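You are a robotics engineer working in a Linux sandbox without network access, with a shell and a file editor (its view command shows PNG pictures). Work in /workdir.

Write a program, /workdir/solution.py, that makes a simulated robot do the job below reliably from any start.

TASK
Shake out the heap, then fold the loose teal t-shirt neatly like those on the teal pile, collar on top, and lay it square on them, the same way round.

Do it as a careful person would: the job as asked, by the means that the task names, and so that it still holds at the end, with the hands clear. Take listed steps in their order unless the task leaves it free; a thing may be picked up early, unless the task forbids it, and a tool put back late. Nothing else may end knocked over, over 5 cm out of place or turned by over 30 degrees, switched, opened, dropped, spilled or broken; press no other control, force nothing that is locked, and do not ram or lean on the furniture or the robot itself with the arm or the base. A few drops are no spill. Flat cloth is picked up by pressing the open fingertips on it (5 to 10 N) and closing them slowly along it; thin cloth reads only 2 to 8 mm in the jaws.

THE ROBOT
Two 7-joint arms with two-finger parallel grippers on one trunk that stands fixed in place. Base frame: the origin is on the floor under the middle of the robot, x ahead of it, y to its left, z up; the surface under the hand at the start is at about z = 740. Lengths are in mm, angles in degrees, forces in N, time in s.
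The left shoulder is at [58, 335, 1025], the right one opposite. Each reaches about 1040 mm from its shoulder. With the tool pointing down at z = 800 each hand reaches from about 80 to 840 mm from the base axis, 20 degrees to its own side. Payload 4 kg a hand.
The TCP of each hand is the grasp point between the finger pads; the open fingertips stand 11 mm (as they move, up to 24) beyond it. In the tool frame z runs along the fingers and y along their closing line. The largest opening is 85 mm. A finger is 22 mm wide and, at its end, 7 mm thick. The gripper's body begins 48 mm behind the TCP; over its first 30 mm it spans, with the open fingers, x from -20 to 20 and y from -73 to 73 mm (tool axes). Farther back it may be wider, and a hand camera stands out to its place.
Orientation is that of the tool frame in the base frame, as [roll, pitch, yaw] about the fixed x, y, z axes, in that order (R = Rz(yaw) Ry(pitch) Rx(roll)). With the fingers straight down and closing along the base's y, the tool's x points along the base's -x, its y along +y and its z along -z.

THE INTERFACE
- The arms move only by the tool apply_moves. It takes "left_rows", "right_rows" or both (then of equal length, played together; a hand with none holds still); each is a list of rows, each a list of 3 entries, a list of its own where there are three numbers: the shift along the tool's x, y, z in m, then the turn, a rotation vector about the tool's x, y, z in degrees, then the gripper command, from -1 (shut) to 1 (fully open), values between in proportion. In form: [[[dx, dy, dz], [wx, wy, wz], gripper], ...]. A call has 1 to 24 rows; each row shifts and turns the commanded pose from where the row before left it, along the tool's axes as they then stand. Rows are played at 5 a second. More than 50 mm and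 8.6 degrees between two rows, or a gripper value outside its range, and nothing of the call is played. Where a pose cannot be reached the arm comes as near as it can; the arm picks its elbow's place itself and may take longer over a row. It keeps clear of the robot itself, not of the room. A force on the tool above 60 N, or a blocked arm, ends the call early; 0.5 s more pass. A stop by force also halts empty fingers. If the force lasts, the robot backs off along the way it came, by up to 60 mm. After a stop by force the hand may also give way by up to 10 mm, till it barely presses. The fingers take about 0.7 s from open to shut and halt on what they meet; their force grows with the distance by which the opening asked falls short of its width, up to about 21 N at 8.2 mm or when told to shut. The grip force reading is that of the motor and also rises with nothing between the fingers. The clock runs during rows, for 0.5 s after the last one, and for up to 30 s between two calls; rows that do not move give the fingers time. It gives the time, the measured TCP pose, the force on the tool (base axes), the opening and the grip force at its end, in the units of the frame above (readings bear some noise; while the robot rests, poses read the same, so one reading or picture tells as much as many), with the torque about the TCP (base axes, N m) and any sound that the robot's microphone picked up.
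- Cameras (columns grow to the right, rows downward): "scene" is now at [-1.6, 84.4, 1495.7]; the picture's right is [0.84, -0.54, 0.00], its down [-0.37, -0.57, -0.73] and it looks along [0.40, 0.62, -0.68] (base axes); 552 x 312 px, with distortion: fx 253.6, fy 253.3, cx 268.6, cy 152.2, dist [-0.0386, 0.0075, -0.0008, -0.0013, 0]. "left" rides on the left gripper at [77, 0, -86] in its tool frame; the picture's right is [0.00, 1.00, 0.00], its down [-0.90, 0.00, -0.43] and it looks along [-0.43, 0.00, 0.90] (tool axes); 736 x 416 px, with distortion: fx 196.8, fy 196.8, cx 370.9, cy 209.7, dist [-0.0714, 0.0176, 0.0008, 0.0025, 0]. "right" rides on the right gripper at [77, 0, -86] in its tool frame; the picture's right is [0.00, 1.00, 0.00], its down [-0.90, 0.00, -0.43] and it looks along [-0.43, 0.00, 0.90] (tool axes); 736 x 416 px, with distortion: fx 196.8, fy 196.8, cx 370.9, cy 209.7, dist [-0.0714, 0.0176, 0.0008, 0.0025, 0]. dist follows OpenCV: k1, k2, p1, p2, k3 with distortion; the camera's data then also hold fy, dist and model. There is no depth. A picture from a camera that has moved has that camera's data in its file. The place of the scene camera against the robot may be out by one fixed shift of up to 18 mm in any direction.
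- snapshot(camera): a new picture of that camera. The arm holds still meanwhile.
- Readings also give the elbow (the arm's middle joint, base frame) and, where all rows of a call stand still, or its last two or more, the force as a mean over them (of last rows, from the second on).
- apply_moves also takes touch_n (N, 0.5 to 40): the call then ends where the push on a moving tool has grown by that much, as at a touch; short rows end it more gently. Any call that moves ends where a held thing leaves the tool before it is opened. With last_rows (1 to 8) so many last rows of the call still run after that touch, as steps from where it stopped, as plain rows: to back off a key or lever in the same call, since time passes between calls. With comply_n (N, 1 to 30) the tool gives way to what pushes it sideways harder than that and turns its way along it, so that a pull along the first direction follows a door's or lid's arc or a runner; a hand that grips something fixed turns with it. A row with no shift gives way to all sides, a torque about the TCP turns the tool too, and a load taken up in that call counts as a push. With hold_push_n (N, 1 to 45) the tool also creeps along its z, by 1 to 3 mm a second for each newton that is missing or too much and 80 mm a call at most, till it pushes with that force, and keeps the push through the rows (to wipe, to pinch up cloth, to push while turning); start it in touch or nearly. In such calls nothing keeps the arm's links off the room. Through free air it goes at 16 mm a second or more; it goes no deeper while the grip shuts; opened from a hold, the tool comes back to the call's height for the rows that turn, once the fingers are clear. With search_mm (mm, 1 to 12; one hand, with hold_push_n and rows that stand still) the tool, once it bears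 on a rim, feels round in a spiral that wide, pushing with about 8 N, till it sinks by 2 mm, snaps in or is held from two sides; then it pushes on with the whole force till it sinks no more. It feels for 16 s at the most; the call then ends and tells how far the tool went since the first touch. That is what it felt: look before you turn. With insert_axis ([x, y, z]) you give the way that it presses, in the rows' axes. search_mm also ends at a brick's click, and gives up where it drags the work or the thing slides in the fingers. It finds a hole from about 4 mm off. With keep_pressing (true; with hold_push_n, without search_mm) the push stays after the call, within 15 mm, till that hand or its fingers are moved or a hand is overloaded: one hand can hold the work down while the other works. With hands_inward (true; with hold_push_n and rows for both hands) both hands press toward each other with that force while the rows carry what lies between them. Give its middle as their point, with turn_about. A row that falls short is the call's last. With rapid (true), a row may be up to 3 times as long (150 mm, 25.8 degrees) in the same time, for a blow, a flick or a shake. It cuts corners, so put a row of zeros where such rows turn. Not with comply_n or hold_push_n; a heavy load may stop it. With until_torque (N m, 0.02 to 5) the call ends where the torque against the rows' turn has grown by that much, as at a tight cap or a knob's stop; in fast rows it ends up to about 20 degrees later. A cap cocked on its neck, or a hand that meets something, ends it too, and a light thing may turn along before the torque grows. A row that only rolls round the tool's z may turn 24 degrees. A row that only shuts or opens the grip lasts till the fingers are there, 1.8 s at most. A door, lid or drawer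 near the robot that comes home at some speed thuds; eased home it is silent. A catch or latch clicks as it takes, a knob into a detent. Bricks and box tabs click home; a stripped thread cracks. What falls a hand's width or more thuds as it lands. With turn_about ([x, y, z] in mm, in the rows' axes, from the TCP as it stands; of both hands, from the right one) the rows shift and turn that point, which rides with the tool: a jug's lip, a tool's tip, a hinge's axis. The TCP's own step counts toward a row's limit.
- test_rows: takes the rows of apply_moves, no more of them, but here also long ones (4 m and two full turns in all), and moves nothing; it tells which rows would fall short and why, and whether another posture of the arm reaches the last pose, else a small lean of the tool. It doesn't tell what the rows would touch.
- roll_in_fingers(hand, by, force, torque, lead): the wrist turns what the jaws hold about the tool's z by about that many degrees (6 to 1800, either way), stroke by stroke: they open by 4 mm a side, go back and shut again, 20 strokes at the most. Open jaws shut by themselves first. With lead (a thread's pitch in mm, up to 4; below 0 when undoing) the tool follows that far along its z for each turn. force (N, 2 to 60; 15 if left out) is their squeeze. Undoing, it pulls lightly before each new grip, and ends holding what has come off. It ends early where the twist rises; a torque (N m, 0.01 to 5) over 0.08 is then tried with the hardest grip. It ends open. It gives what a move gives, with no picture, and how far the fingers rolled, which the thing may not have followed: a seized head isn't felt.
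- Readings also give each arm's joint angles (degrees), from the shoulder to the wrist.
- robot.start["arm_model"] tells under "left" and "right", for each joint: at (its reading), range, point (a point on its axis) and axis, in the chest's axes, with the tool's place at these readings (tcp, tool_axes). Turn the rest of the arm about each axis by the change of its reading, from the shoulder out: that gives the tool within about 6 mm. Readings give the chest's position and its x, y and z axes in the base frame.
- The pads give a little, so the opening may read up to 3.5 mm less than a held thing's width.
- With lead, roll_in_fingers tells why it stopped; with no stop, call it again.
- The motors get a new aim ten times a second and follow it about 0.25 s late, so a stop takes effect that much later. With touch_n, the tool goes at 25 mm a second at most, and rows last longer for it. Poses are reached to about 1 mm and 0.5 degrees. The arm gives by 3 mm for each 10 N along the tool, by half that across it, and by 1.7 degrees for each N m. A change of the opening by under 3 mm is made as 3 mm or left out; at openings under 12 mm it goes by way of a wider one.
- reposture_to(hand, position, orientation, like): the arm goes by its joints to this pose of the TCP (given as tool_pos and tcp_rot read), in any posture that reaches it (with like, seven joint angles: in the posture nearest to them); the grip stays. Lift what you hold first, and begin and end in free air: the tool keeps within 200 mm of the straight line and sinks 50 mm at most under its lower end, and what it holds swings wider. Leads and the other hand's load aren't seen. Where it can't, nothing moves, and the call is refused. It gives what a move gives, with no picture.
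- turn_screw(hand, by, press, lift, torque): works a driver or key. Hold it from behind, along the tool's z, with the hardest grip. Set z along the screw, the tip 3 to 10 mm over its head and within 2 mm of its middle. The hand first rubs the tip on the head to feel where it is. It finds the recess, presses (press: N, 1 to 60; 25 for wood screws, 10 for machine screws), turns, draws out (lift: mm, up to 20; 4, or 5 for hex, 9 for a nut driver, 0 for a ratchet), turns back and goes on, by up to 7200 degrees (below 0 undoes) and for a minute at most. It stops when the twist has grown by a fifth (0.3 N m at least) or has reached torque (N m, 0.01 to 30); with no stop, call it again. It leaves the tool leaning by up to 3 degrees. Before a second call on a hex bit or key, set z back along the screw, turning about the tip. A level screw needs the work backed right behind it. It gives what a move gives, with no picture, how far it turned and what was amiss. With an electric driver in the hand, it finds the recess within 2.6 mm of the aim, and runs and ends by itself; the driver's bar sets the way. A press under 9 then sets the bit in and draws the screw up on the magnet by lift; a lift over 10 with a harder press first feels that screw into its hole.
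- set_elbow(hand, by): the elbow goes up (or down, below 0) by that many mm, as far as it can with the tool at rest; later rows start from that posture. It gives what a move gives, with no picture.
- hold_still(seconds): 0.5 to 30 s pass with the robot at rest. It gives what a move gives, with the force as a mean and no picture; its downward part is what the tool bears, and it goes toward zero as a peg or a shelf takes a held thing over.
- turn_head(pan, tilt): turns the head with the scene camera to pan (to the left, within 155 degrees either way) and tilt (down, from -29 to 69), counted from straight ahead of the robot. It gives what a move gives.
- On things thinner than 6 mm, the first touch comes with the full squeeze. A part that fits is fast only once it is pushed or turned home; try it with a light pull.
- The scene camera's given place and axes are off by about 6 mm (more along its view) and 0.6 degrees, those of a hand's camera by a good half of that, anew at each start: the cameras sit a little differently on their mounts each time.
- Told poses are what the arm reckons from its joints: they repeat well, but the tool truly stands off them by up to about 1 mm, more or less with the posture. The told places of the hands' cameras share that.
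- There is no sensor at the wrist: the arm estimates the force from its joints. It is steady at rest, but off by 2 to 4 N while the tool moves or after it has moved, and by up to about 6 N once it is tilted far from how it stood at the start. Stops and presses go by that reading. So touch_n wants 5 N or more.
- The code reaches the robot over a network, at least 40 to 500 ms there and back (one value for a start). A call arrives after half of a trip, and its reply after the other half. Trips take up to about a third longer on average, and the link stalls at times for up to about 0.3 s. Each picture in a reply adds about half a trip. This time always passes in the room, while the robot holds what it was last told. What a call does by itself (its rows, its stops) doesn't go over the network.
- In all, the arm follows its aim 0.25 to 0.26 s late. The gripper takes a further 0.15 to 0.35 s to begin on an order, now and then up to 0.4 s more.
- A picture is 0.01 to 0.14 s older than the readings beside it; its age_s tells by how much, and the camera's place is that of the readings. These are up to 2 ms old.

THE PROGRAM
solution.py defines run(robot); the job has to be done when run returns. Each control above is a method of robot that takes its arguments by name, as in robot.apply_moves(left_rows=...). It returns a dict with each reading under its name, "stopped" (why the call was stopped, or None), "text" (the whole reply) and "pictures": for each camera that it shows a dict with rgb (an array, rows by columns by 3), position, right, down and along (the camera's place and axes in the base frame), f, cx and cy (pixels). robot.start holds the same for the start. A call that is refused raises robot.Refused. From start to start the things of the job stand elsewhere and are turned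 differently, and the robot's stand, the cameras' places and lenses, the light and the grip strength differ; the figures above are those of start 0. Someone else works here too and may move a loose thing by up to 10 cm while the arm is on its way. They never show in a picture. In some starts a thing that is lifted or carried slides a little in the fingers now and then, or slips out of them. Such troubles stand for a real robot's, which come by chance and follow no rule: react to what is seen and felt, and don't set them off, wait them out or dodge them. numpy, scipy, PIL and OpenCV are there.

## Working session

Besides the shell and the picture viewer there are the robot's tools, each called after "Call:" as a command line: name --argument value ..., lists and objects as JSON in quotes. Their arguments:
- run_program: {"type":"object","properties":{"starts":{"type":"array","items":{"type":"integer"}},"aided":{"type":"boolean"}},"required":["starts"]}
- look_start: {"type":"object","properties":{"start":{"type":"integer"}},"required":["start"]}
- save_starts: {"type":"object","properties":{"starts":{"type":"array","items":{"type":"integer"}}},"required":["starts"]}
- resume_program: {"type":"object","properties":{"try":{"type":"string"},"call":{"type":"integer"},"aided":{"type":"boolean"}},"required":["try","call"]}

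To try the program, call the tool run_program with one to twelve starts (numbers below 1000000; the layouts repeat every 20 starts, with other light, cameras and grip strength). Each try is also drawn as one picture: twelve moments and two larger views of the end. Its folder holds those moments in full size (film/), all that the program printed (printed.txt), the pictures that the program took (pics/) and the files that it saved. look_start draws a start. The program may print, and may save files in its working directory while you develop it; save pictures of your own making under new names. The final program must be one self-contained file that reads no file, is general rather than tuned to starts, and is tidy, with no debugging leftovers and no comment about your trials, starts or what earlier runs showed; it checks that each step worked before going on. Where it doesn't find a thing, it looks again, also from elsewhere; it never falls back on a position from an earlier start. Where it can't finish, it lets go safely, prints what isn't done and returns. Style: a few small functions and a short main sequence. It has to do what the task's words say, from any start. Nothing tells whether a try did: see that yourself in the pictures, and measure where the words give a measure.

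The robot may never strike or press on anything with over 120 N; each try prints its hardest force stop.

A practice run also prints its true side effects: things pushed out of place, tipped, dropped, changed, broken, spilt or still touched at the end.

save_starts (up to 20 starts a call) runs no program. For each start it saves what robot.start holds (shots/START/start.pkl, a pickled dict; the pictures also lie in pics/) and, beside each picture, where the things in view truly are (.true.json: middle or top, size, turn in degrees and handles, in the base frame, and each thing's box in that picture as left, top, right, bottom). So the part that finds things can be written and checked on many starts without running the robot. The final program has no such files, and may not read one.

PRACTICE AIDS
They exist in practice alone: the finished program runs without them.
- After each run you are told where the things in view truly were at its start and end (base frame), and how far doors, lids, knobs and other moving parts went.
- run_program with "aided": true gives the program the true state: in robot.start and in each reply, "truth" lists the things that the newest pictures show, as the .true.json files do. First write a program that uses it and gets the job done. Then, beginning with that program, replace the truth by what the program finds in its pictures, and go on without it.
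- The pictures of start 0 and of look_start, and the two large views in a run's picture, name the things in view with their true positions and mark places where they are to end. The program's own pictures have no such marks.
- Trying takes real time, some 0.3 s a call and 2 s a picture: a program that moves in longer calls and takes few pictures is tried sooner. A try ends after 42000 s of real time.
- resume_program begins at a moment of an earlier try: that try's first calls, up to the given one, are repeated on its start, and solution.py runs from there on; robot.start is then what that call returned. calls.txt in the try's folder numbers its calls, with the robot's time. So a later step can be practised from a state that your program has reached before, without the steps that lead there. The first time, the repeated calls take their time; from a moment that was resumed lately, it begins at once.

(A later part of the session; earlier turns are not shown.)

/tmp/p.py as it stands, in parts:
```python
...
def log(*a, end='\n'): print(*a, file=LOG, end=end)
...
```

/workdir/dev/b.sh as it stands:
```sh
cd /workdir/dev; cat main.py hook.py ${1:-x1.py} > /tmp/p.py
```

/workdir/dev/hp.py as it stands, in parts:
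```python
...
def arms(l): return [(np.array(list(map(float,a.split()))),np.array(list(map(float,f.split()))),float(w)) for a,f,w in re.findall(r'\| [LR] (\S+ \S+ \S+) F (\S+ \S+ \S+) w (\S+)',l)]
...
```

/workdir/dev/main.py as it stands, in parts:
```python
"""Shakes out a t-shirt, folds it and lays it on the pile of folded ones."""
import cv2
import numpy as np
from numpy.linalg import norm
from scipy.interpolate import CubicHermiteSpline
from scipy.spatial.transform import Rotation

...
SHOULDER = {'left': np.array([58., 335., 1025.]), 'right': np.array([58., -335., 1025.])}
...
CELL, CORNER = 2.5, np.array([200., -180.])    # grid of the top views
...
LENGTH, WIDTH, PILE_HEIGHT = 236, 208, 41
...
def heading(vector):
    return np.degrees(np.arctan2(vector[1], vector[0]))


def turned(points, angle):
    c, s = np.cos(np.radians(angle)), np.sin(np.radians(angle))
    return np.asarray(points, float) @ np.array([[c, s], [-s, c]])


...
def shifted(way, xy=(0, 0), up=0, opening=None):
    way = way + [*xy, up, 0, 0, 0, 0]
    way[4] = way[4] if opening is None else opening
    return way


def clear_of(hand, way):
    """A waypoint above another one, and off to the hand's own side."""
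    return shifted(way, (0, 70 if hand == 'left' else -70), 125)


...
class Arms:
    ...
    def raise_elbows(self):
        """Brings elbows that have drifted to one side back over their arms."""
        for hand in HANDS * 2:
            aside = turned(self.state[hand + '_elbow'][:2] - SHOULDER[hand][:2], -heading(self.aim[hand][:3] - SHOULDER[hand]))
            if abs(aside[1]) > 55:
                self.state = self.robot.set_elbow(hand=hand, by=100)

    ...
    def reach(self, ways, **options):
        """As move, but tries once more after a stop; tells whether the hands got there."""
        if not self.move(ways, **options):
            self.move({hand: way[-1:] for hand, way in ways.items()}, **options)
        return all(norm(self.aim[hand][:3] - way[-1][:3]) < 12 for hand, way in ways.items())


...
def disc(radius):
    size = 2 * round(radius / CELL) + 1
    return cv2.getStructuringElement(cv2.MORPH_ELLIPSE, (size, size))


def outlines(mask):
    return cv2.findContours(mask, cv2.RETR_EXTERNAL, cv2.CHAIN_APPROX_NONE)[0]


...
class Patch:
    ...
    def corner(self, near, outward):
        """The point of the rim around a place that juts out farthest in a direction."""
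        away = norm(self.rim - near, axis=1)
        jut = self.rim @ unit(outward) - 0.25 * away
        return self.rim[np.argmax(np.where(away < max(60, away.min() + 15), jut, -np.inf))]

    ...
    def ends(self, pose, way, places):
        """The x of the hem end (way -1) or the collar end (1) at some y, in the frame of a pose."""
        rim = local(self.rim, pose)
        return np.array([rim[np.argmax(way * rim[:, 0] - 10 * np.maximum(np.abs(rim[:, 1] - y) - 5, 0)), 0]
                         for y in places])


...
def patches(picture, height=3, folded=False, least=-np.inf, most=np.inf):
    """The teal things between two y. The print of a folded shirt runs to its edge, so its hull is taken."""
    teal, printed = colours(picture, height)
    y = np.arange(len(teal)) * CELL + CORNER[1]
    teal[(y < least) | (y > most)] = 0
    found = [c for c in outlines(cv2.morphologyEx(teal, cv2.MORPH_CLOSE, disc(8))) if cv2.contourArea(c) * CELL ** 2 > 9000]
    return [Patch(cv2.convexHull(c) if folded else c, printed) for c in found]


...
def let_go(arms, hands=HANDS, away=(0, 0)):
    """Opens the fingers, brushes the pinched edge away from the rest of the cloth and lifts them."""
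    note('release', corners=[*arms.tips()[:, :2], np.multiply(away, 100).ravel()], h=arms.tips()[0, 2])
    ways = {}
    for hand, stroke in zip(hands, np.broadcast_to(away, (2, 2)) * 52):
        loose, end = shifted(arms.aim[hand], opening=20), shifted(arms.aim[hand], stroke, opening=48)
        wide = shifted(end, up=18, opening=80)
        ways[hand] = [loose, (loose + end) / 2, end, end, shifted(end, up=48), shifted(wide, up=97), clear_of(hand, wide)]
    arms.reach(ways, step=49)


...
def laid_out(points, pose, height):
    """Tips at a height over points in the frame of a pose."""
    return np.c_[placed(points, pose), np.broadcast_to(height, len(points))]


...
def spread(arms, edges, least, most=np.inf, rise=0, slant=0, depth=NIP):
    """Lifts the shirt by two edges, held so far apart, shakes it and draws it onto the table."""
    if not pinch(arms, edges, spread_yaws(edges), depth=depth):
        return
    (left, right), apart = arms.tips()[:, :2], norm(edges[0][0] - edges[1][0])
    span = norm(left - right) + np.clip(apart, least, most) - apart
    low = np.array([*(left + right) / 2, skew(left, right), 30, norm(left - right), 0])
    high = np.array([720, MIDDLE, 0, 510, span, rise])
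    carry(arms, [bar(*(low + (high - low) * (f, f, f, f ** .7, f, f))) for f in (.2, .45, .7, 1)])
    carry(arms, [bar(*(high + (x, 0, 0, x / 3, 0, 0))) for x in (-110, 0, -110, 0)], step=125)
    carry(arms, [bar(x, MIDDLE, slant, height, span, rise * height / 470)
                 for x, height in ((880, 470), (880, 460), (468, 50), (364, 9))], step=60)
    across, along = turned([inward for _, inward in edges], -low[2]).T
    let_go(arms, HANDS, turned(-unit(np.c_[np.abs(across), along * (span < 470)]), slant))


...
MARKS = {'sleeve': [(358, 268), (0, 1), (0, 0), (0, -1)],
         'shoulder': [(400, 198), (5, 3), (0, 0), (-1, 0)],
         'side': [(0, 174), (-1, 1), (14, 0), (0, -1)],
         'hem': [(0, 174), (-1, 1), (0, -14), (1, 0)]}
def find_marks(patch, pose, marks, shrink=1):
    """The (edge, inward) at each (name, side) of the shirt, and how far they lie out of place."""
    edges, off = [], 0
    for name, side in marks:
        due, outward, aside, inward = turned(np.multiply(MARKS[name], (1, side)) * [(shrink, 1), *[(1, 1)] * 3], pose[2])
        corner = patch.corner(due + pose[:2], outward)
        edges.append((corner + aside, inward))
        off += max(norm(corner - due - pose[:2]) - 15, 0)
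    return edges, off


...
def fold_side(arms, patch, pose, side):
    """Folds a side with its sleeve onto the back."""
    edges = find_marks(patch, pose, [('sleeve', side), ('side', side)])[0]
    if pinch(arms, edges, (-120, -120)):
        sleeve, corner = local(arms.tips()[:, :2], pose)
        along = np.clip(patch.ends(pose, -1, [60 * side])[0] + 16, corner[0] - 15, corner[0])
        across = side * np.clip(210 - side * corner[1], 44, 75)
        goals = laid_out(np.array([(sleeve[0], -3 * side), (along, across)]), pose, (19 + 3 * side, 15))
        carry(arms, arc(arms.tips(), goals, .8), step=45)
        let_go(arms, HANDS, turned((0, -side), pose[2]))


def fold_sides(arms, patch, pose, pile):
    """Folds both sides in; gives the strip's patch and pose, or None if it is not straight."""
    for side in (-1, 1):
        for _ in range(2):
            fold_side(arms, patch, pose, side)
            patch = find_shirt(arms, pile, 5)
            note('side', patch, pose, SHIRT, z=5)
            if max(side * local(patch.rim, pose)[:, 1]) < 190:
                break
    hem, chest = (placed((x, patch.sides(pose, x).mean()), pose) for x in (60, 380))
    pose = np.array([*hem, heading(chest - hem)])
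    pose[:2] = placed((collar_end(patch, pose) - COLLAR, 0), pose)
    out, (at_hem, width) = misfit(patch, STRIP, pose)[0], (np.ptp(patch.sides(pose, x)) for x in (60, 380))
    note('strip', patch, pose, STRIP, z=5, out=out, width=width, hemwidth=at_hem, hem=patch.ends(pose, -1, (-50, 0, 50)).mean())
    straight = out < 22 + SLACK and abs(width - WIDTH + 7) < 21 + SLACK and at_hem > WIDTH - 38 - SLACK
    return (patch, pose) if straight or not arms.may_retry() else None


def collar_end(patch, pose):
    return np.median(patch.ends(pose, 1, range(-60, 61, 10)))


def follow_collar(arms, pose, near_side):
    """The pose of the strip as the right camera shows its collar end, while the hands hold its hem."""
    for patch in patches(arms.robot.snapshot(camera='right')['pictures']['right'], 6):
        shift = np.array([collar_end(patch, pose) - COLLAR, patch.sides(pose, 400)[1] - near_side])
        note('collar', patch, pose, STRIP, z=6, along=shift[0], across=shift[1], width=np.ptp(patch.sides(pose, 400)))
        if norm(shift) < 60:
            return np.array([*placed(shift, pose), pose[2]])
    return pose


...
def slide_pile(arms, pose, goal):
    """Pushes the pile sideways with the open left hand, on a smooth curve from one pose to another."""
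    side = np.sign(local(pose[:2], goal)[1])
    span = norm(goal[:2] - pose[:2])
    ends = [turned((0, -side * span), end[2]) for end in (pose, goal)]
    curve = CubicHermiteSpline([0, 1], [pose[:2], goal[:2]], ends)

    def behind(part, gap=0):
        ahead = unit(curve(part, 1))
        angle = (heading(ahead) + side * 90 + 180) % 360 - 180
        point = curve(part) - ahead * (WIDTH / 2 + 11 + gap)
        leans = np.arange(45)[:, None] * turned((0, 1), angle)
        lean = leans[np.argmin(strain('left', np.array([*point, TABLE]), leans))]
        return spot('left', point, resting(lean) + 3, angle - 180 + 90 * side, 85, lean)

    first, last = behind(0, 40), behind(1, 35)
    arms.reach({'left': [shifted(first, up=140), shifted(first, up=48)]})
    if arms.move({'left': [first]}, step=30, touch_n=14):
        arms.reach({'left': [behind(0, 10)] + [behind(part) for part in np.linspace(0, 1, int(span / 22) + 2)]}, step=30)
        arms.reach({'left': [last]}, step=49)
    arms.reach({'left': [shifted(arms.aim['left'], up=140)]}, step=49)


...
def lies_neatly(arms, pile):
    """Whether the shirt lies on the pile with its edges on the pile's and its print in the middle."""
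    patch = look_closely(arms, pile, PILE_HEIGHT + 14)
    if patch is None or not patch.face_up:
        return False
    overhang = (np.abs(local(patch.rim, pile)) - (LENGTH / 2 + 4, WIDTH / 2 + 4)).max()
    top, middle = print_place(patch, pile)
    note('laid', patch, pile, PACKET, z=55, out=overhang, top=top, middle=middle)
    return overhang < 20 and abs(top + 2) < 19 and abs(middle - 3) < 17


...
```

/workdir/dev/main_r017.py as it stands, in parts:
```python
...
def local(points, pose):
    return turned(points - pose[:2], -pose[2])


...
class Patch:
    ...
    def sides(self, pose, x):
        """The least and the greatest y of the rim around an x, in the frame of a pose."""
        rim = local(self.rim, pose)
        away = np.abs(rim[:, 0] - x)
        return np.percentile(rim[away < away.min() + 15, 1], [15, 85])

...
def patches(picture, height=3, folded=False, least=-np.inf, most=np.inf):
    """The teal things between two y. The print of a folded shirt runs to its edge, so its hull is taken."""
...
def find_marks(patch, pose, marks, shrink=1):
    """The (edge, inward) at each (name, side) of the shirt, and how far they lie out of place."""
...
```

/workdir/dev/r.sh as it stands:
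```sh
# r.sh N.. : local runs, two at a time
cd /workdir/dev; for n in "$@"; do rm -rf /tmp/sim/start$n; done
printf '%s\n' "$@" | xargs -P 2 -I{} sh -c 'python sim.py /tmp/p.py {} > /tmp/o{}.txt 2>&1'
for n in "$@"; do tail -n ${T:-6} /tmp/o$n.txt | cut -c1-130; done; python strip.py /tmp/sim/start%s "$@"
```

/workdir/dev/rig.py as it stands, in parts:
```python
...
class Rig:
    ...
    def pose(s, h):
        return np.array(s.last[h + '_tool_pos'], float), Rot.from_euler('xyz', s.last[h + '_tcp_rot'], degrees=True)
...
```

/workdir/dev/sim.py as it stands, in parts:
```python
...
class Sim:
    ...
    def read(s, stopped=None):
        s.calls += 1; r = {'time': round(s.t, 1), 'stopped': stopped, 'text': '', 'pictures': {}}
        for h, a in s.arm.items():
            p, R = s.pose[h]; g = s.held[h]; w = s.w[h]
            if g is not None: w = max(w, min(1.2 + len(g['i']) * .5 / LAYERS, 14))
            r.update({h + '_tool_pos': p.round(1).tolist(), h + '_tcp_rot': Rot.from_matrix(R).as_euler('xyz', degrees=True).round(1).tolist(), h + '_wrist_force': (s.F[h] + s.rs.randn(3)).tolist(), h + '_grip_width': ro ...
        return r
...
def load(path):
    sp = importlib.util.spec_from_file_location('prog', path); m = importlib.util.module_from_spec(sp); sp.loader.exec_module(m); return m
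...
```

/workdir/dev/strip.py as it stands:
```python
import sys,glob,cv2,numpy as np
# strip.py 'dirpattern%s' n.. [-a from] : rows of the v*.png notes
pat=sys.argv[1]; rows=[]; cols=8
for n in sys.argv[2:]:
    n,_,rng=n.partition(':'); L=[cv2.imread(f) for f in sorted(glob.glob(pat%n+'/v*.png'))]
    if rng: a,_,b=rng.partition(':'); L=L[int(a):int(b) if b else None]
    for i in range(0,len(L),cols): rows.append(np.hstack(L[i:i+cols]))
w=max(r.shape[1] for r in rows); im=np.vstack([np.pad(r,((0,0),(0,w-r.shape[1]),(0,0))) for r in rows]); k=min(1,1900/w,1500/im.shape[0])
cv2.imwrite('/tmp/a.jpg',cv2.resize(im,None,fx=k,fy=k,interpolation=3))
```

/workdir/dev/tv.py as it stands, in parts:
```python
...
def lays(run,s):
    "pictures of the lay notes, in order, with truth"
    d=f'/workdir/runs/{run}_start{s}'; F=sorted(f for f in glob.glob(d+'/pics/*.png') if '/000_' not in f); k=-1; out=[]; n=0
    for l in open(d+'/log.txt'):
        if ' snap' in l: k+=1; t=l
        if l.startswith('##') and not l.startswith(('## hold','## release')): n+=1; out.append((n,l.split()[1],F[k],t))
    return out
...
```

View /tmp/a.jpg

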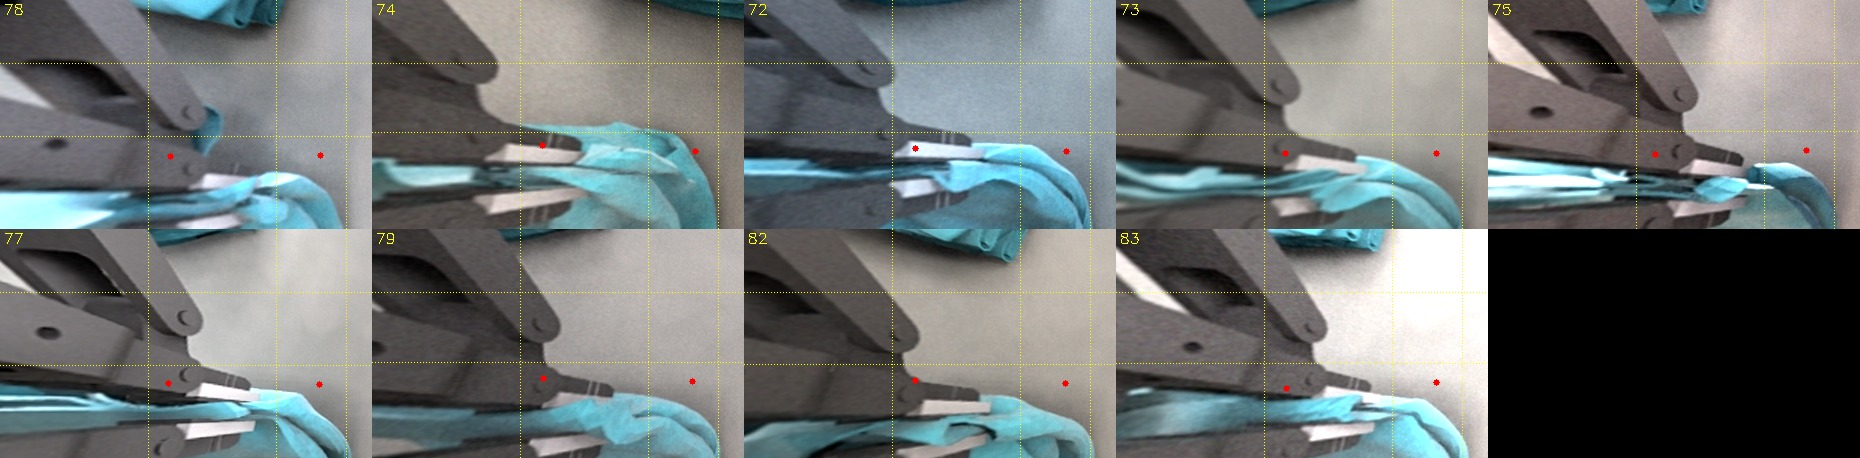

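```bash
cd /workdir/dev; python - <<'E'
s=open('main.py').read()
def rep(a,b):
    global s
    assert s.count(a)==1,(s.count(a),a); s=s.replace(a,b)
rep("""            aside = turned(self.state[hand + '_elbow'][:2] - SHOULDER[hand][:2], -heading(self.aim[hand][:3] - SHOULDER[hand]))
            if abs(aside[1]) > 55:""","""            elbow, tip = self.state[hand + '_elbow'] - SHOULDER[hand], self.aim[hand][:3] - SHOULDER[hand]
            if abs(turned(elbow[:2], -heading(tip))[1]) > 55:""")
rep("""    found = [c for c in outlines(cv2.morphologyEx(teal, cv2.MORPH_CLOSE, disc(8))) if cv2.contourArea(c) * CELL ** 2 > 9000]
""","""    teal = cv2.morphologyEx(teal, cv2.MORPH_CLOSE, disc(8))
    found = [c for c in outlines(teal) if cv2.contourArea(c) * CELL ** 2 > 9000]
""")
rep("""        ways[hand] = [loose, (loose + end) / 2, end, end, shifted(end, up=48), shifted(wide, up=97), clear_of(hand, wide)]
""","""        ways[hand] = [loose, (loose + end) / 2, end, end,
                      shifted(end, up=48), shifted(wide, up=97), clear_of(hand, wide)]
""")
rep("""        due, outward, aside, inward = turned(np.multiply(MARKS[name], (1, side)) * [(shrink, 1), *[(1, 1)] * 3], pose[2])
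""","""        mark = np.multiply(MARKS[name], [(shrink, side), *[(1, side)] * 3])
        due, outward, aside, inward = turned(mark, pose[2])
""")
rep("""        arms.reach({'left': [behind(0, 10)] + [behind(part) for part in np.linspace(0, 1, int(span / 22) + 2)]}, step=30)
""","""        arms.reach({'left': [behind(0, 10), *map(behind, np.linspace(0, 1, int(span / 22) + 2))]}, step=30)
""")
rep('''"""Shakes out a t-shirt, folds it and lays it on the pile of folded ones."""''','''"""Shakes out a t-shirt, folds it and lays it on the pile of folded ones.

The shirt is lifted, shaken and laid down until it lies flat on its front. Its sides are folded in and its hem up.
The pile is slid into reach of both hands, the shirt is laid on it, turned over, and the pile is slid back.
Lengths are in mm, angles in degrees; a pose is (x, y, angle) on the table.
"""''')
rep('''    """Lifts the shirt by two edges, held so far apart, shakes it and draws it onto the table."""''','''    """Lifts the shirt by two edges, held between least and most apart, shakes it and draws it onto the table.

    The left hand is held higher by rise, and leads by the angle slant."""''')
rep('''def fold_sides(arms, patch, pose, pile):''','''def collar_end(patch, pose):
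    return np.median(patch.ends(pose, 1, range(-60, 61, 10)))


def fold_sides(arms, patch, pose, pile):''')
rep('''def collar_end(patch, pose):
    return np.median(patch.ends(pose, 1, range(-60, 61, 10)))


def follow_collar''','''def follow_collar''')
open('main.py','w').write(s)
E
python clean.py; sh b.sh; awk 'length>120' /tmp/clean.py; time (LAYERS=1 T=12 sh r.sh 5 8)
```

```text
Shaken out by the tip
Shaken out by the ends
Shaken out by the corner
Shaken out by the hem
Shaken out by the top
Shaken out by the top
Shaken out by the top
Shaken out by the hem
Shaken out by the side
  !! singularright t 745 call 357 [ 64.  31.  25. 119. -16.  11. -40.]
Not done: the shirt does not lie neatly on the pile
== start 5 sim 861 awake 457 real 205
  !! singularright t 406 call 201 [ 50.  33.  10. 121. -22.  10. -30.]
The half fold has come out crooked; starting afresh.
Shaken out by the heap
Shaken out by the tip
Shaken out by the ends
Shaken out by the tip
Shaken out by the corner
Shaken out by the top
Shaken out by the side
  !! singularright t 620 call 306 [ 50.  35.  12. 118. -21.   9. -28.]
Not done: the shirt does not lie neatly on the pile
== start 8 sim 714 awake 359 real 177
real	3m25.917s
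user	6m10.114s
sys	0m1.873s
```

```bash
cd /workdir/dev; for n in 5 8; do echo == $n; grep -v '!!' /tmp/o$n.txt | sed 's/Shaken out by the //' | tr '\n' ' '; echo; grep -E '^## (strip|packet|release (dropped|off)|laid)|Trace|Error' /tmp/sim/start$n/log.txt | cut -c1-110; done
```

```text
== 5
heap tip corner top hem top side The sides have come out crooked; starting afresh. corner hem top side The sides have come out crooked; starting afresh. corner hem top side The half fold has come out crooked; starting afresh. heap tip ends corner hem top top top hem side Not done: the shirt does not lie neatly on the pile == start 5 sim 861 awake 457 real 205 
## strip 538 -14 86  z=5.00 out=6.00 width=149.94 hemwidth=200.17 hem=5.29
## strip 532 -15 85  z=5.00 out=8.00 width=173.72 hemwidth=203.85 hem=8.19
## strip 541 -8 92  z=5.00 out=10.00 width=190.68 hemwidth=212.96 hem=9.86
## packet 511 48 92  z=12.00 out=33.18 length=239.29 width=235.35
## strip 515 -47 80  z=5.00 out=8.00 width=192.14 hemwidth=179.45 hem=9.11
## packet 516 53 84  z=12.00 out=10.00 length=232.75 width=208.20
## packet 516 53 84  z=12.00 out=10.00 length=232.03 width=208.20
## release dropped  [] area=1831.25
## packet 516 68 84  z=12.00 out=13.18 length=244.36 width=217.23
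## release dropped  [] area=256.25
## release off  [] short=25.73 aside=-44.87
## release off  [] short=22.18 aside=-19.76
## release off  [] short=14.67 aside=-16.06
## laid 508 346 -9  z=55.00 out=28.25 top=27.09 middle=20.31
== 8
heap tip ends top side The shirt has not come to lie neatly on the pile; starting afresh. corner tip corner hem top side The half fold has come out crooked; starting afresh. heap tip ends tip corner top side Not done: the shirt does not lie neatly on the pile == start 8 sim 714 awake 359 real 177 
## strip 502 -33 87  z=5.00 out=6.00 width=185.14 hemwidth=196.51 hem=-0.83
## packet 489 32 89  z=12.00 out=16.00 length=245.26 width=212.95
## packet 487 32 89  z=12.00 out=14.00 length=245.26 width=212.98
## release dropped  [] area=1956.25
## packet 501 56 88  z=12.00 out=29.58 length=252.70 width=236.08
## strip 494 -40 81  z=5.00 out=8.00 width=195.03 hemwidth=206.76 hem=-0.13
## packet 501 34 83  z=12.00 out=23.97 length=251.72 width=234.39
## strip 523 -23 86  z=5.00 out=6.00 width=171.99 hemwidth=186.29 hem=-0.53
## packet 516 30 86  z=12.00 out=11.59 length=248.68 width=208.61
## packet 517 30 86  z=12.00 out=12.00 length=248.24 width=208.35
## release dropped  [] area=56.25
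## release off  [] short=17.01 aside=-19.83
## release off  [] short=12.44 aside=-2.57
## laid 459 321 18  z=55.00 out=22.64 top=16.92 middle=4.73
```

View /tmp/a.jpg

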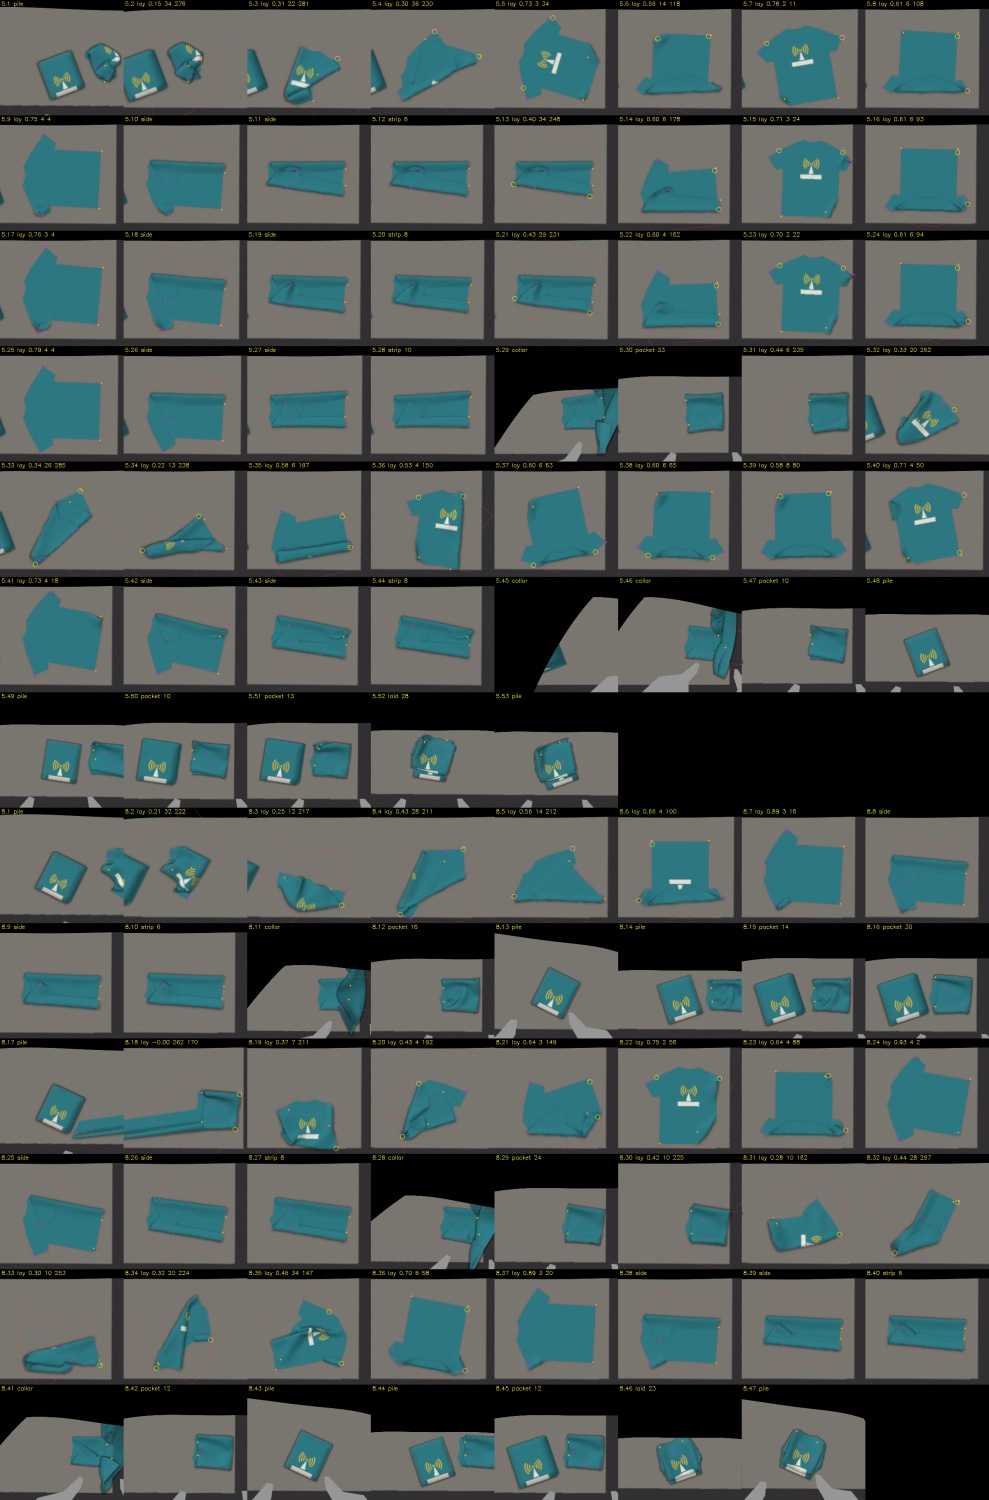

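```bash
cd /workdir/dev; cat > /tmp/cr.py <<'E'
import sys,re,glob,numpy as np
sys.path.insert(0,'/workdir/dev'); import tv
m=tv.m; D=[]
for run in ('015','016','017'):
  for d in sorted(glob.glob(f'/workdir/runs/{run}_start*')):
    s=d.split('start')[1]; E=tv.lays(run,s); N=[l for l in open(d+'/log.txt') if l.startswith('##') and not l.startswith(('## hold','## release'))]
    for i,e in enumerate(E):
        if e[1]=='strip' and E[i-3][1]=='lay':
            pose=np.array(list(map(float,N[i-3].split()[2:5]))); P=[max(m.patches(tv.load(E[j][2]),3 if j==i-3 else 5,most=520),key=lambda q:q.area) for j in (i-3,i-2,i-1)]
            row=[]
            for k,side in enumerate((-1,1)):
                y=side*m.local(m.find_marks(P[k],pose,[('sleeve',side)])[0][0][0],pose)[1]
                row+=[y]+[side*P[2].sides(pose,x)[k] for x in (380,232,60)]
            D.append(row); print(run,s,np.round(row).astype(int))
D=np.array(D)
for k in (0,4): print([np.polyfit(D[:,k]-265,D[:,k+j],1).round(2) for j in (1,2,3)], D[:,k].mean().round(), D[:,k].std().round(), D[:,k+1:k+4].std(0).round())
E
python /tmp/cr.py; grep -n "sleeve\[0\]" main_r015.py main_r016.py main_r017.py
```

```text
015 48 [263 122 112 114 268  84  92  89]
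015 49 [261 107 109  97 261  93  97  81]
015 50 [270 121 113  95 234  86  83  67]
015 51 [259  95  96  85 274 105 107  99]
015 52 [265  98  94  89 258 102 101  96]
015 54 [270 112 117  90 246  91  93  90]
015 55 [260  91  93  82 264 115 114 107]
015 56 [255 118  92  73 250  97  99  93]
015 57 [246 107 101  88 266 118 102  90]
015 58 [266  93  93  85 267 107  91  86]
015 59 [251 100  99  71 272 114 109  96]
016 60 [265 105 115 103 258 106 103  97]
016 62 [257 103 113 100 258  94  98  90]
016 63 [262 109 111 100 209  79  86  89]
016 64 [271 121 112  74 262 103  92  75]
016 66 [256 117 117 114 240  86  91  91]
016 68 [261 100 108 105 255  99  98  96]
016 69 [263 111 110 109 266 102 101  85]
017 72 [268 117 119 103 228  88  89  85]
017 73 [257 101  99  88 243  94  96 101]
017 74 [253 103 113  83 246  93 107  98]
017 75 [256  98 112 112 262 110 106  95]
017 77 [264 112 113  83 242  91  96  97]
017 78 [258  92  99  80 272 107 107  98]
017 79 [262 108 112 110 264  93  96  93]
017 82 [262 101  98  77 268 116 110  96]
017 83 [262 120 122 111 240  88  90  89]
[array([  0.53, 108.98]), array([  0.5 , 109.26]), array([ 0.33, 94.79])] 261.0 6.0 [ 9.  9. 13.]
[array([  0.51, 103.92]), array([  0.33, 101.74]), array([ 0.14, 92.98])] 255.0 15.0 [10.  8.  8.]
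main_r015.py:650:        goals = laid_out(np.array([(sleeve[0], side * SLEEVE), (along, across)]), pose, (19 + 3 * side, 15))
main_r016.py:651:        goals = laid_out(np.array([(sleeve[0], side * SLEEVE), (along, across)]), pose, (19 + 3 * side, 15))
main_r017.py:673:        goals = laid_out(np.array([(sleeve[0], -3 * side), (along, across)]), pose, (19 + 3 * side, 15))
```

```bash
cd /workdir/dev; python - <<'E'
s=open('main.py').read()
def rep(a,b):
    global s
    assert s.count(a)==1,(s.count(a),a); s=s.replace(a,b)
rep("""        across = side * np.clip(210 - side * corner[1], 44, 75)
        goals = laid_out(np.array([(sleeve[0], -12 * side), (along, across)]), pose, (19 + 3 * side, 15))
""","""        across = side * np.clip([221 + 3 * side - side * sleeve[1], 210 - side * corner[1]], (-22, 44), (20, 75))
        goals = laid_out(np.c_[(sleeve[0], along), across], pose, (19 + 3 * side, 15))
""")
rep("+ (-2, -5)","- (2, 2)")
rep("abs(middle - 3) < 17","abs(middle - 4) < 17")
rep("abs(width - WIDTH + 11) < 23","abs(width - WIDTH + 9) < 24")
open('main.py','w').write(s)
E
python clean.py; sh b.sh; awk 'length>120' /tmp/clean.py; sed -n '/^# -* shaking out/,$p' /tmp/clean.py | sed -n '95,330p'
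```

```text
            holds.append((off + detour + awkward(edges), name, edges, how))
    return min(holds, key=lambda hold: hold[0])[1:]


def next_corners(patch, taken):
    """The corners to lift a crumpled shirt by, so that it opens further: none, one or two."""
    apart = norm(patch.rim[:, None] - patch.rim, axis=2)
    ends = patch.rim[list(np.unravel_index(np.argmax(apart), apart.shape))]
    depth = np.abs((patch.rim - ends[0]) @ turned(unit(ends[1] - ends[0]), 90))
    if apart.max() < 380 and taken[-1:] != ['heap']:
        return 'heap', []
    if depth.max() > 180 and apart.max() > 470 and taken[-2:] != ['corner'] * 2:
        far = patch.rim[np.argmax(depth)]
        return 'corner', [far, min(ends, key=lambda end: abs(norm(end - far) - 370))]
    if taken[-1:] == ['tip'] and apart.max() > 480:
        return 'ends', list(ends)
    return 'tip', [max(ends, key=lambda end: end[0] - end[1])]


def open_up(arms, patch, taken):
    """Lifts, shakes and lays the shirt once, by the hold that opens it most; gives the hold's name."""
    pose, score, shrink = max(((*fit(patch, SHIRT * (k, 1)), k) for k in (1, .9, .8)), key=lambda found: found[1])
    if patch.area > 125000 or (score > .37 and patch.area > 100000):
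        name, edges, how = best_hold(patch, pose, shrink, taken)
        spread(arms, edges, *how)
        return name
    name, corners = next_corners(patch, taken)
    edges = [(corner, patch.inward(corner)) for corner in corners]
    if len(edges) == 2:
        spread(arms, min(edges, edges[::-1], key=awkward), 372, depth=34)
    elif pinch(arms, edges, [-170], depth=34) if edges else pick_heap(arms, patch.centre):
        trail(arms)
    return name


def lay_flat(arms, pile):
    """Works the shirt until it lies flat and face down, collar to the left; gives its patch and pose."""
    taken = []
    while True:
        patch = find_shirt(arms, pile)
        pose = fit(patch, SHIRT)[0]
        error = max(misfit(patch, SHIRT, pose)[0] - 5, misfit(patch, BODY, pose)[1] - 12, misfit(patch, YOKE, pose)[1])
        allowed = np.interp(arms.state['time'], (300, LAST_LAY - 150, LAST_LAY), (18, 24, 48))
        if not patch.face_up and 68 < pose[2] < 102 and patch.area > 140000 and error < allowed:
            return patch, pose
        if arms.state['time'] > LAST_LAY:
            raise Trouble('the shirt would not lie flat')
        taken.append(open_up(arms, patch, taken))
        print('Shaken out by the', taken[-1])


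# ---------------------------------------------------------------- folding

def arc(starts, goals, rise):
    """The steps of two tips that carry a flap over and set it down."""
    path = []
    for angle in np.linspace(0, np.pi, 9)[1:]:
        tips = starts + (goals - starts) * (1 - np.cos(angle)) / 2
        height = rise * norm(goals - starts, axis=1) / 2 * np.sin(angle) ** (1.5 if angle > 1.6 else 1)
        path.append(np.c_[tips[:, :2], np.maximum(height, goals[:, 2] + 12 * (angle < 3))])
    return path


def fold_side(arms, patch, pose, side):
    """Folds a side with its sleeve onto the back."""
    edges = find_marks(patch, pose, [('sleeve', side), ('side', side)])[0]
    if pinch(arms, edges, (-120, -120)):
        sleeve, corner = local(arms.tips()[:, :2], pose)
        along = np.clip(patch.ends(pose, -1, [60 * side])[0] + 16, corner[0] - 15, corner[0])
        across = side * np.clip([221 + 3 * side - side * sleeve[1], 210 - side * corner[1]], (-22, 44), (20, 75))
        goals = laid_out(np.c_[(sleeve[0], along), across], pose, (19 + 3 * side, 15))
        carry(arms, arc(arms.tips(), goals, .8), step=45)
        let_go(arms, HANDS, turned((0, -side), pose[2]))


def collar_end(patch, pose):
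    return np.median(patch.ends(pose, 1, range(-60, 61, 10)))


def fold_sides(arms, patch, pose, pile):
    """Folds both sides in; gives the strip's patch and pose, or None if it is not straight."""
    for side in (-1, 1):
        for _ in range(2):
            fold_side(arms, patch, pose, side)
            patch = find_shirt(arms, pile, 5)
            if max(side * local(patch.rim, pose)[:, 1]) < 190:
                break
    hem, chest = (placed((x, patch.sides(pose, x).mean()), pose) for x in (60, 380))
    pose = np.array([*hem, heading(chest - hem)])
    pose[:2] = placed((collar_end(patch, pose) - COLLAR, 0), pose)
    out, (at_hem, width) = misfit(patch, STRIP, pose)[0], (np.ptp(patch.sides(pose, x)) for x in (60, 380))
    straight = out < 22 and abs(width - WIDTH + 9) < 24 and at_hem > WIDTH - 40
    return (patch, pose) if straight or not arms.may_retry() else None


def follow_collar(arms, pose, near_side):
    """The pose of the strip as the right camera shows its collar end, while the hands hold its hem."""
    for patch in patches(arms.robot.snapshot(camera='right')['pictures']['right'], 6):
        shift = np.array([collar_end(patch, pose) - COLLAR, patch.sides(pose, 400)[1] - near_side])
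        if norm(shift) < 60:
            return np.array([*placed(shift, pose), pose[2]])
    return pose


def fold_half(arms, patch, pose):
    """Draws the strip by its hem into reach of both hands and folds the hem up to the collar.

    Gives the pose of the folded shirt, or None."""
    sides, near_side = patch.sides(pose, 35), patch.sides(pose, 400)[1]
    places = sides.mean() + np.array([-1, 1]) * max(np.ptp(sides) / 2 - 15, 74)
    hem = patch.ends(pose, -1, places)
    edges = [(edge, level(pose[2])) for edge in placed(np.c_[hem, places], pose)]
    if not pinch(arms, edges, (-180, -180), 60, 38, 12, 19, 2.5):
        return None
    held = local(arms.tips()[:, :2], pose)
    drag = (placed((COLLAR, 0), pose)[1] - (MIDDLE - 22)) / np.sin(np.radians(pose[2]))
    pose = np.array([*placed((-drag, 0), pose), pose[2]])
    carry(arms, [laid_out(held - (22, 0), pose, 25)], step=30)
    starts, goals = arms.tips(), np.c_[HEM_GOAL - (held[:, 0] - hem), places - places.mean()]
    carry(arms, arc(starts, laid_out(goals, pose, 24), .9)[:4], step=45)
    pose = follow_collar(arms, pose, near_side)
    done = carry(arms, arc(starts, laid_out(goals, pose, 24), .9)[4:], step=45)
    let_go(arms, HANDS, level(pose[2]))
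    return np.array([*placed((352, 0), pose), pose[2]]) if done else None


def find_packet(arms, near, pile):
    """The patch and pose of the folded shirt, or None if it is not square."""
    patch = look_closely(arms, near, 12, most=pile[1] - MARGIN)
    if patch is None:
        return None
    pose = fit(patch, PACKET, np.array([*patch.centre, near[2]]))[0]
    length, width = np.ptp(local(patch.rim, pose), axis=0)
    square = misfit(patch, PACKET, pose)[0] < 30 and abs(length - LENGTH - 8) < 23 and abs(width - WIDTH) < 24
    return (patch, pose) if square or not arms.may_retry() else None


# ---------------------------------------------------------------- stacking

def slide_pile(arms, pose, goal):
    """Pushes the pile sideways with the open left hand, on a smooth curve from one pose to another."""
    side = np.sign(local(pose[:2], goal)[1])
    span = norm(goal[:2] - pose[:2])
    ends = [turned((0, -side * span), end[2]) for end in (pose, goal)]
    curve = CubicHermiteSpline([0, 1], [pose[:2], goal[:2]], ends)

    def behind(part, gap=0):
        ahead = unit(curve(part, 1))
        angle = (heading(ahead) + side * 90 + 180) % 360 - 180
        point = curve(part) - ahead * (WIDTH / 2 + 11 + gap)
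        leans = np.arange(45)[:, None] * turned((0, 1), angle)
        lean = leans[np.argmin(strain('left', np.array([*point, TABLE]), leans))]
        return spot('left', point, resting(lean) + 3, angle - 180 + 90 * side, 85, lean)

    first, last = behind(0, 40), behind(1, 35)
    arms.reach({'left': [shifted(first, up=140), shifted(first, up=48)]})
    if arms.move({'left': [first]}, step=30, touch_n=14):
        arms.reach({'left': [behind(0, 10), *map(behind, np.linspace(0, 1, int(span / 22) + 2))]}, step=30)
        arms.reach({'left': [last]}, step=49)
    arms.reach({'left': [shifted(arms.aim['left'], up=140)]}, step=49)


def move_pile(arms, pose, goal, height):
    """Slides the pile, which stands so high, to a goal; gives its pose there, or None if it cannot be made out."""
    for _ in range(3):
        slide_pile(arms, pose, goal)
        pose = find_pile(arms, goal, min(pose[1], goal[1]) - MARGIN, height)
        if pose is None or abs(pose[1] - goal[1]) < 35:
            return pose
    raise Trouble('the pile would not slide')


def work_pose(home, packet):
    """Where the pile is to stand while the shirt is laid on it: beside the shirt, in reach of both hands."""
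    run = home[1] - (packet[1] + 2 * MARGIN)
    straight = home[0] + run * np.tan(np.radians(home[2]))
    wanted = np.degrees(np.arctan2(np.clip(straight, 465, 510) - home[0], run))
    bearing = home[2] + np.clip(wanted - home[2], -run / 22, run / 22)
    return np.array([home[0] + run * np.tan(np.radians(bearing)), home[1] - run, 2 * bearing - home[2]])


def print_place(patch, pile):
    """The x of the top of a folded shirt's print and the y of its middle, in the frame of the pile."""
    marks = local(patch.print, pile)
    top = np.percentile(marks[:, 0], 97)
    return np.array([top, marks[marks[:, 0] > top - 80, 1].mean()])


def sight_print(arms, pile, height):
    """The place of the print on top of the pile as the head camera shows it, or nan."""
    found = patches(arms.robot.snapshot(camera='scene')['pictures']['scene'], height, True, pile[1] - MARGIN)
    return next((print_place(patch, pile) for patch in found if patch.face_up), np.full(2, np.nan))


def laying_path(pile, hang, span, along, aside):
    """The steps that draw the hanging shirt onto the pile, fold first, with the fold brought aside to the left."""
    pose = np.array([*placed((hang - LENGTH / 2 - 5 + along, 0), pile), pile[2] - np.degrees(aside / hang)])
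    steps = ((-hang - 50, hang + 28), (-hang - 48, hang - 20), (-hang * .68 - 6, hang * .8),
             (-hang * .24 - 6, hang * .47), (-20, 45), (0, 22))
    return [bar(*placed((x, 0), pose), pose[2], PILE_HEIGHT + height, span) for x, height in steps]


def lay_on_pile(arms, pile, hang, span, due):
    """Lays the hanging shirt down, anew while its print lies aside of its due place, and draws it up to there."""
    shift = np.array([-6, -8])
    path = laying_path(pile, hang, span, *shift)
    here, there = ([*tips.mean(0)[:2], skew(*tips), path[0][0, 2], span] for tips in (arms.tips(), path[0]))
    approach = [bar(*step) for step in np.linspace(here, there, 5)]
    for _ in range(3):
        if not (carry(arms, approach, step=45) and carry(arms, path[1:], step=32)):
            return False
        short, aside = due - sight_print(arms, pile, PILE_HEIGHT + 36)
        if not np.hypot(short, aside) < 65:
            return False
        if abs(aside) < 9 and -6 < short < 32:
            break
        shift = np.clip(shift + (short - 12, aside), -40, 40)
        path = laying_path(pile, hang, span, *shift)
        approach = [path[3], path[2], path[0]]
    return carry(arms, [arms.tips() + (*turned((np.clip(short, 0, 32), 0), pile[2]), 0)], step=20)


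def shoulder_dropped(arms, pose):
    """Whether the left camera shows cloth beyond the fingers, which have begun to lift the open end."""
    x, y = local(points_of(colours(arms.robot.snapshot(camera='left')['pictures']['left'], 5)[0]), pose).T
    beyond = (x > local(arms.tips()[0, :2], pose)[0] + 20) & (x < LENGTH / 2) & (np.abs(y) < WIDTH / 2)
    return beyond.sum() * CELL ** 2 > 280


def take_open_end(arms, near, pile):
    """Takes the folded shirt by its open end; gives the steps that lift it till it hangs, and how long, or None."""
    places = (-66, 76)
    for depth, least in ((47, 4.25), (53, 0.8), (53, 0.8)):
        packet = find_packet(arms, near, pile)
        if packet is None:
            break
```

```bash
cd /workdir/dev; rm -rf /tmp/sim/start9 /tmp/sim/start10; (LAYERS=1 timeout 400 python sim.py /tmp/clean.py 9 > /tmp/o9.txt 2>&1 &  LAYERS=1 timeout 400 python sim.py /tmp/p.py 10 > /tmp/o10.txt 2>&1; wait); for n in 9 10; do grep -v '!! sing' /tmp/o$n.txt | sed 's/Shaken out by the //' | tr '\n' ' '; echo; done;  grep -E '^## (strip|packet|release (dropped|off)|laid)|Trace|Error' /tmp/sim/start10/log.txt | cut -c1-110
```

```text
heap tip corner hem side The half fold has come out crooked; starting afresh. heap tip ends corner The half fold has come out crooked; starting afresh. heap tip ends corner hem side The half fold has come out crooked; starting afresh. heap tip corner   !! trunk t 587 call 293 left [ 175.    6. 1166.] hem side hem side hem side Not done: the shirt does not lie neatly on the pile == start 9 sim 888 awake 462 real 190 
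heap tip corner top side The sides have come out crooked; starting afresh. hem top side The half fold has come out crooked; starting afresh. heap tip tip tip top side The sides have come out crooked; starting afresh. hem side The half fold has come out crooked; starting afresh. heap tip corner hem top side   !! arms t 838 call 425 -15 4 4 [524. 182. 899.] [479. 108. 913.] Not done: the shirt does not lie neatly on the pile == start 10 sim 854 awake 441 real 182 
## strip 549 -30 87  z=5.00 out=24.00 width=198.49 hemwidth=236.03 hem=3.39
## strip 544 -32 86  z=5.00 out=21.18 width=197.30 hemwidth=227.10 hem=3.24
## packet 582 36 76  z=12.00 out=82.00 length=261.98 width=294.06
## strip 550 -32 87  z=5.00 out=24.00 width=197.87 hemwidth=237.69 hem=2.42
## strip 537 -19 90  z=5.00 out=12.79 width=200.00 hemwidth=220.01 hem=1.51
## packet 542 38 91  z=12.00 out=36.00 length=238.60 width=235.92
## strip 527 -52 86  z=5.00 out=17.18 width=203.23 hemwidth=221.58 hem=3.47
## packet 535 35 86  z=12.00 out=39.58 length=248.33 width=239.39
## packet 535 34 86  z=12.00 out=39.97 length=248.76 width=240.68
## release dropped  [] area=1712.50
## packet 545 44 84  z=12.00 out=40.00 length=258.12 width=250.14
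## release dropped  [] area=3081.25
## packet 550 58 85  z=12.00 out=50.00 length=248.73 width=261.34
## release dropped  [] area=975.00
```

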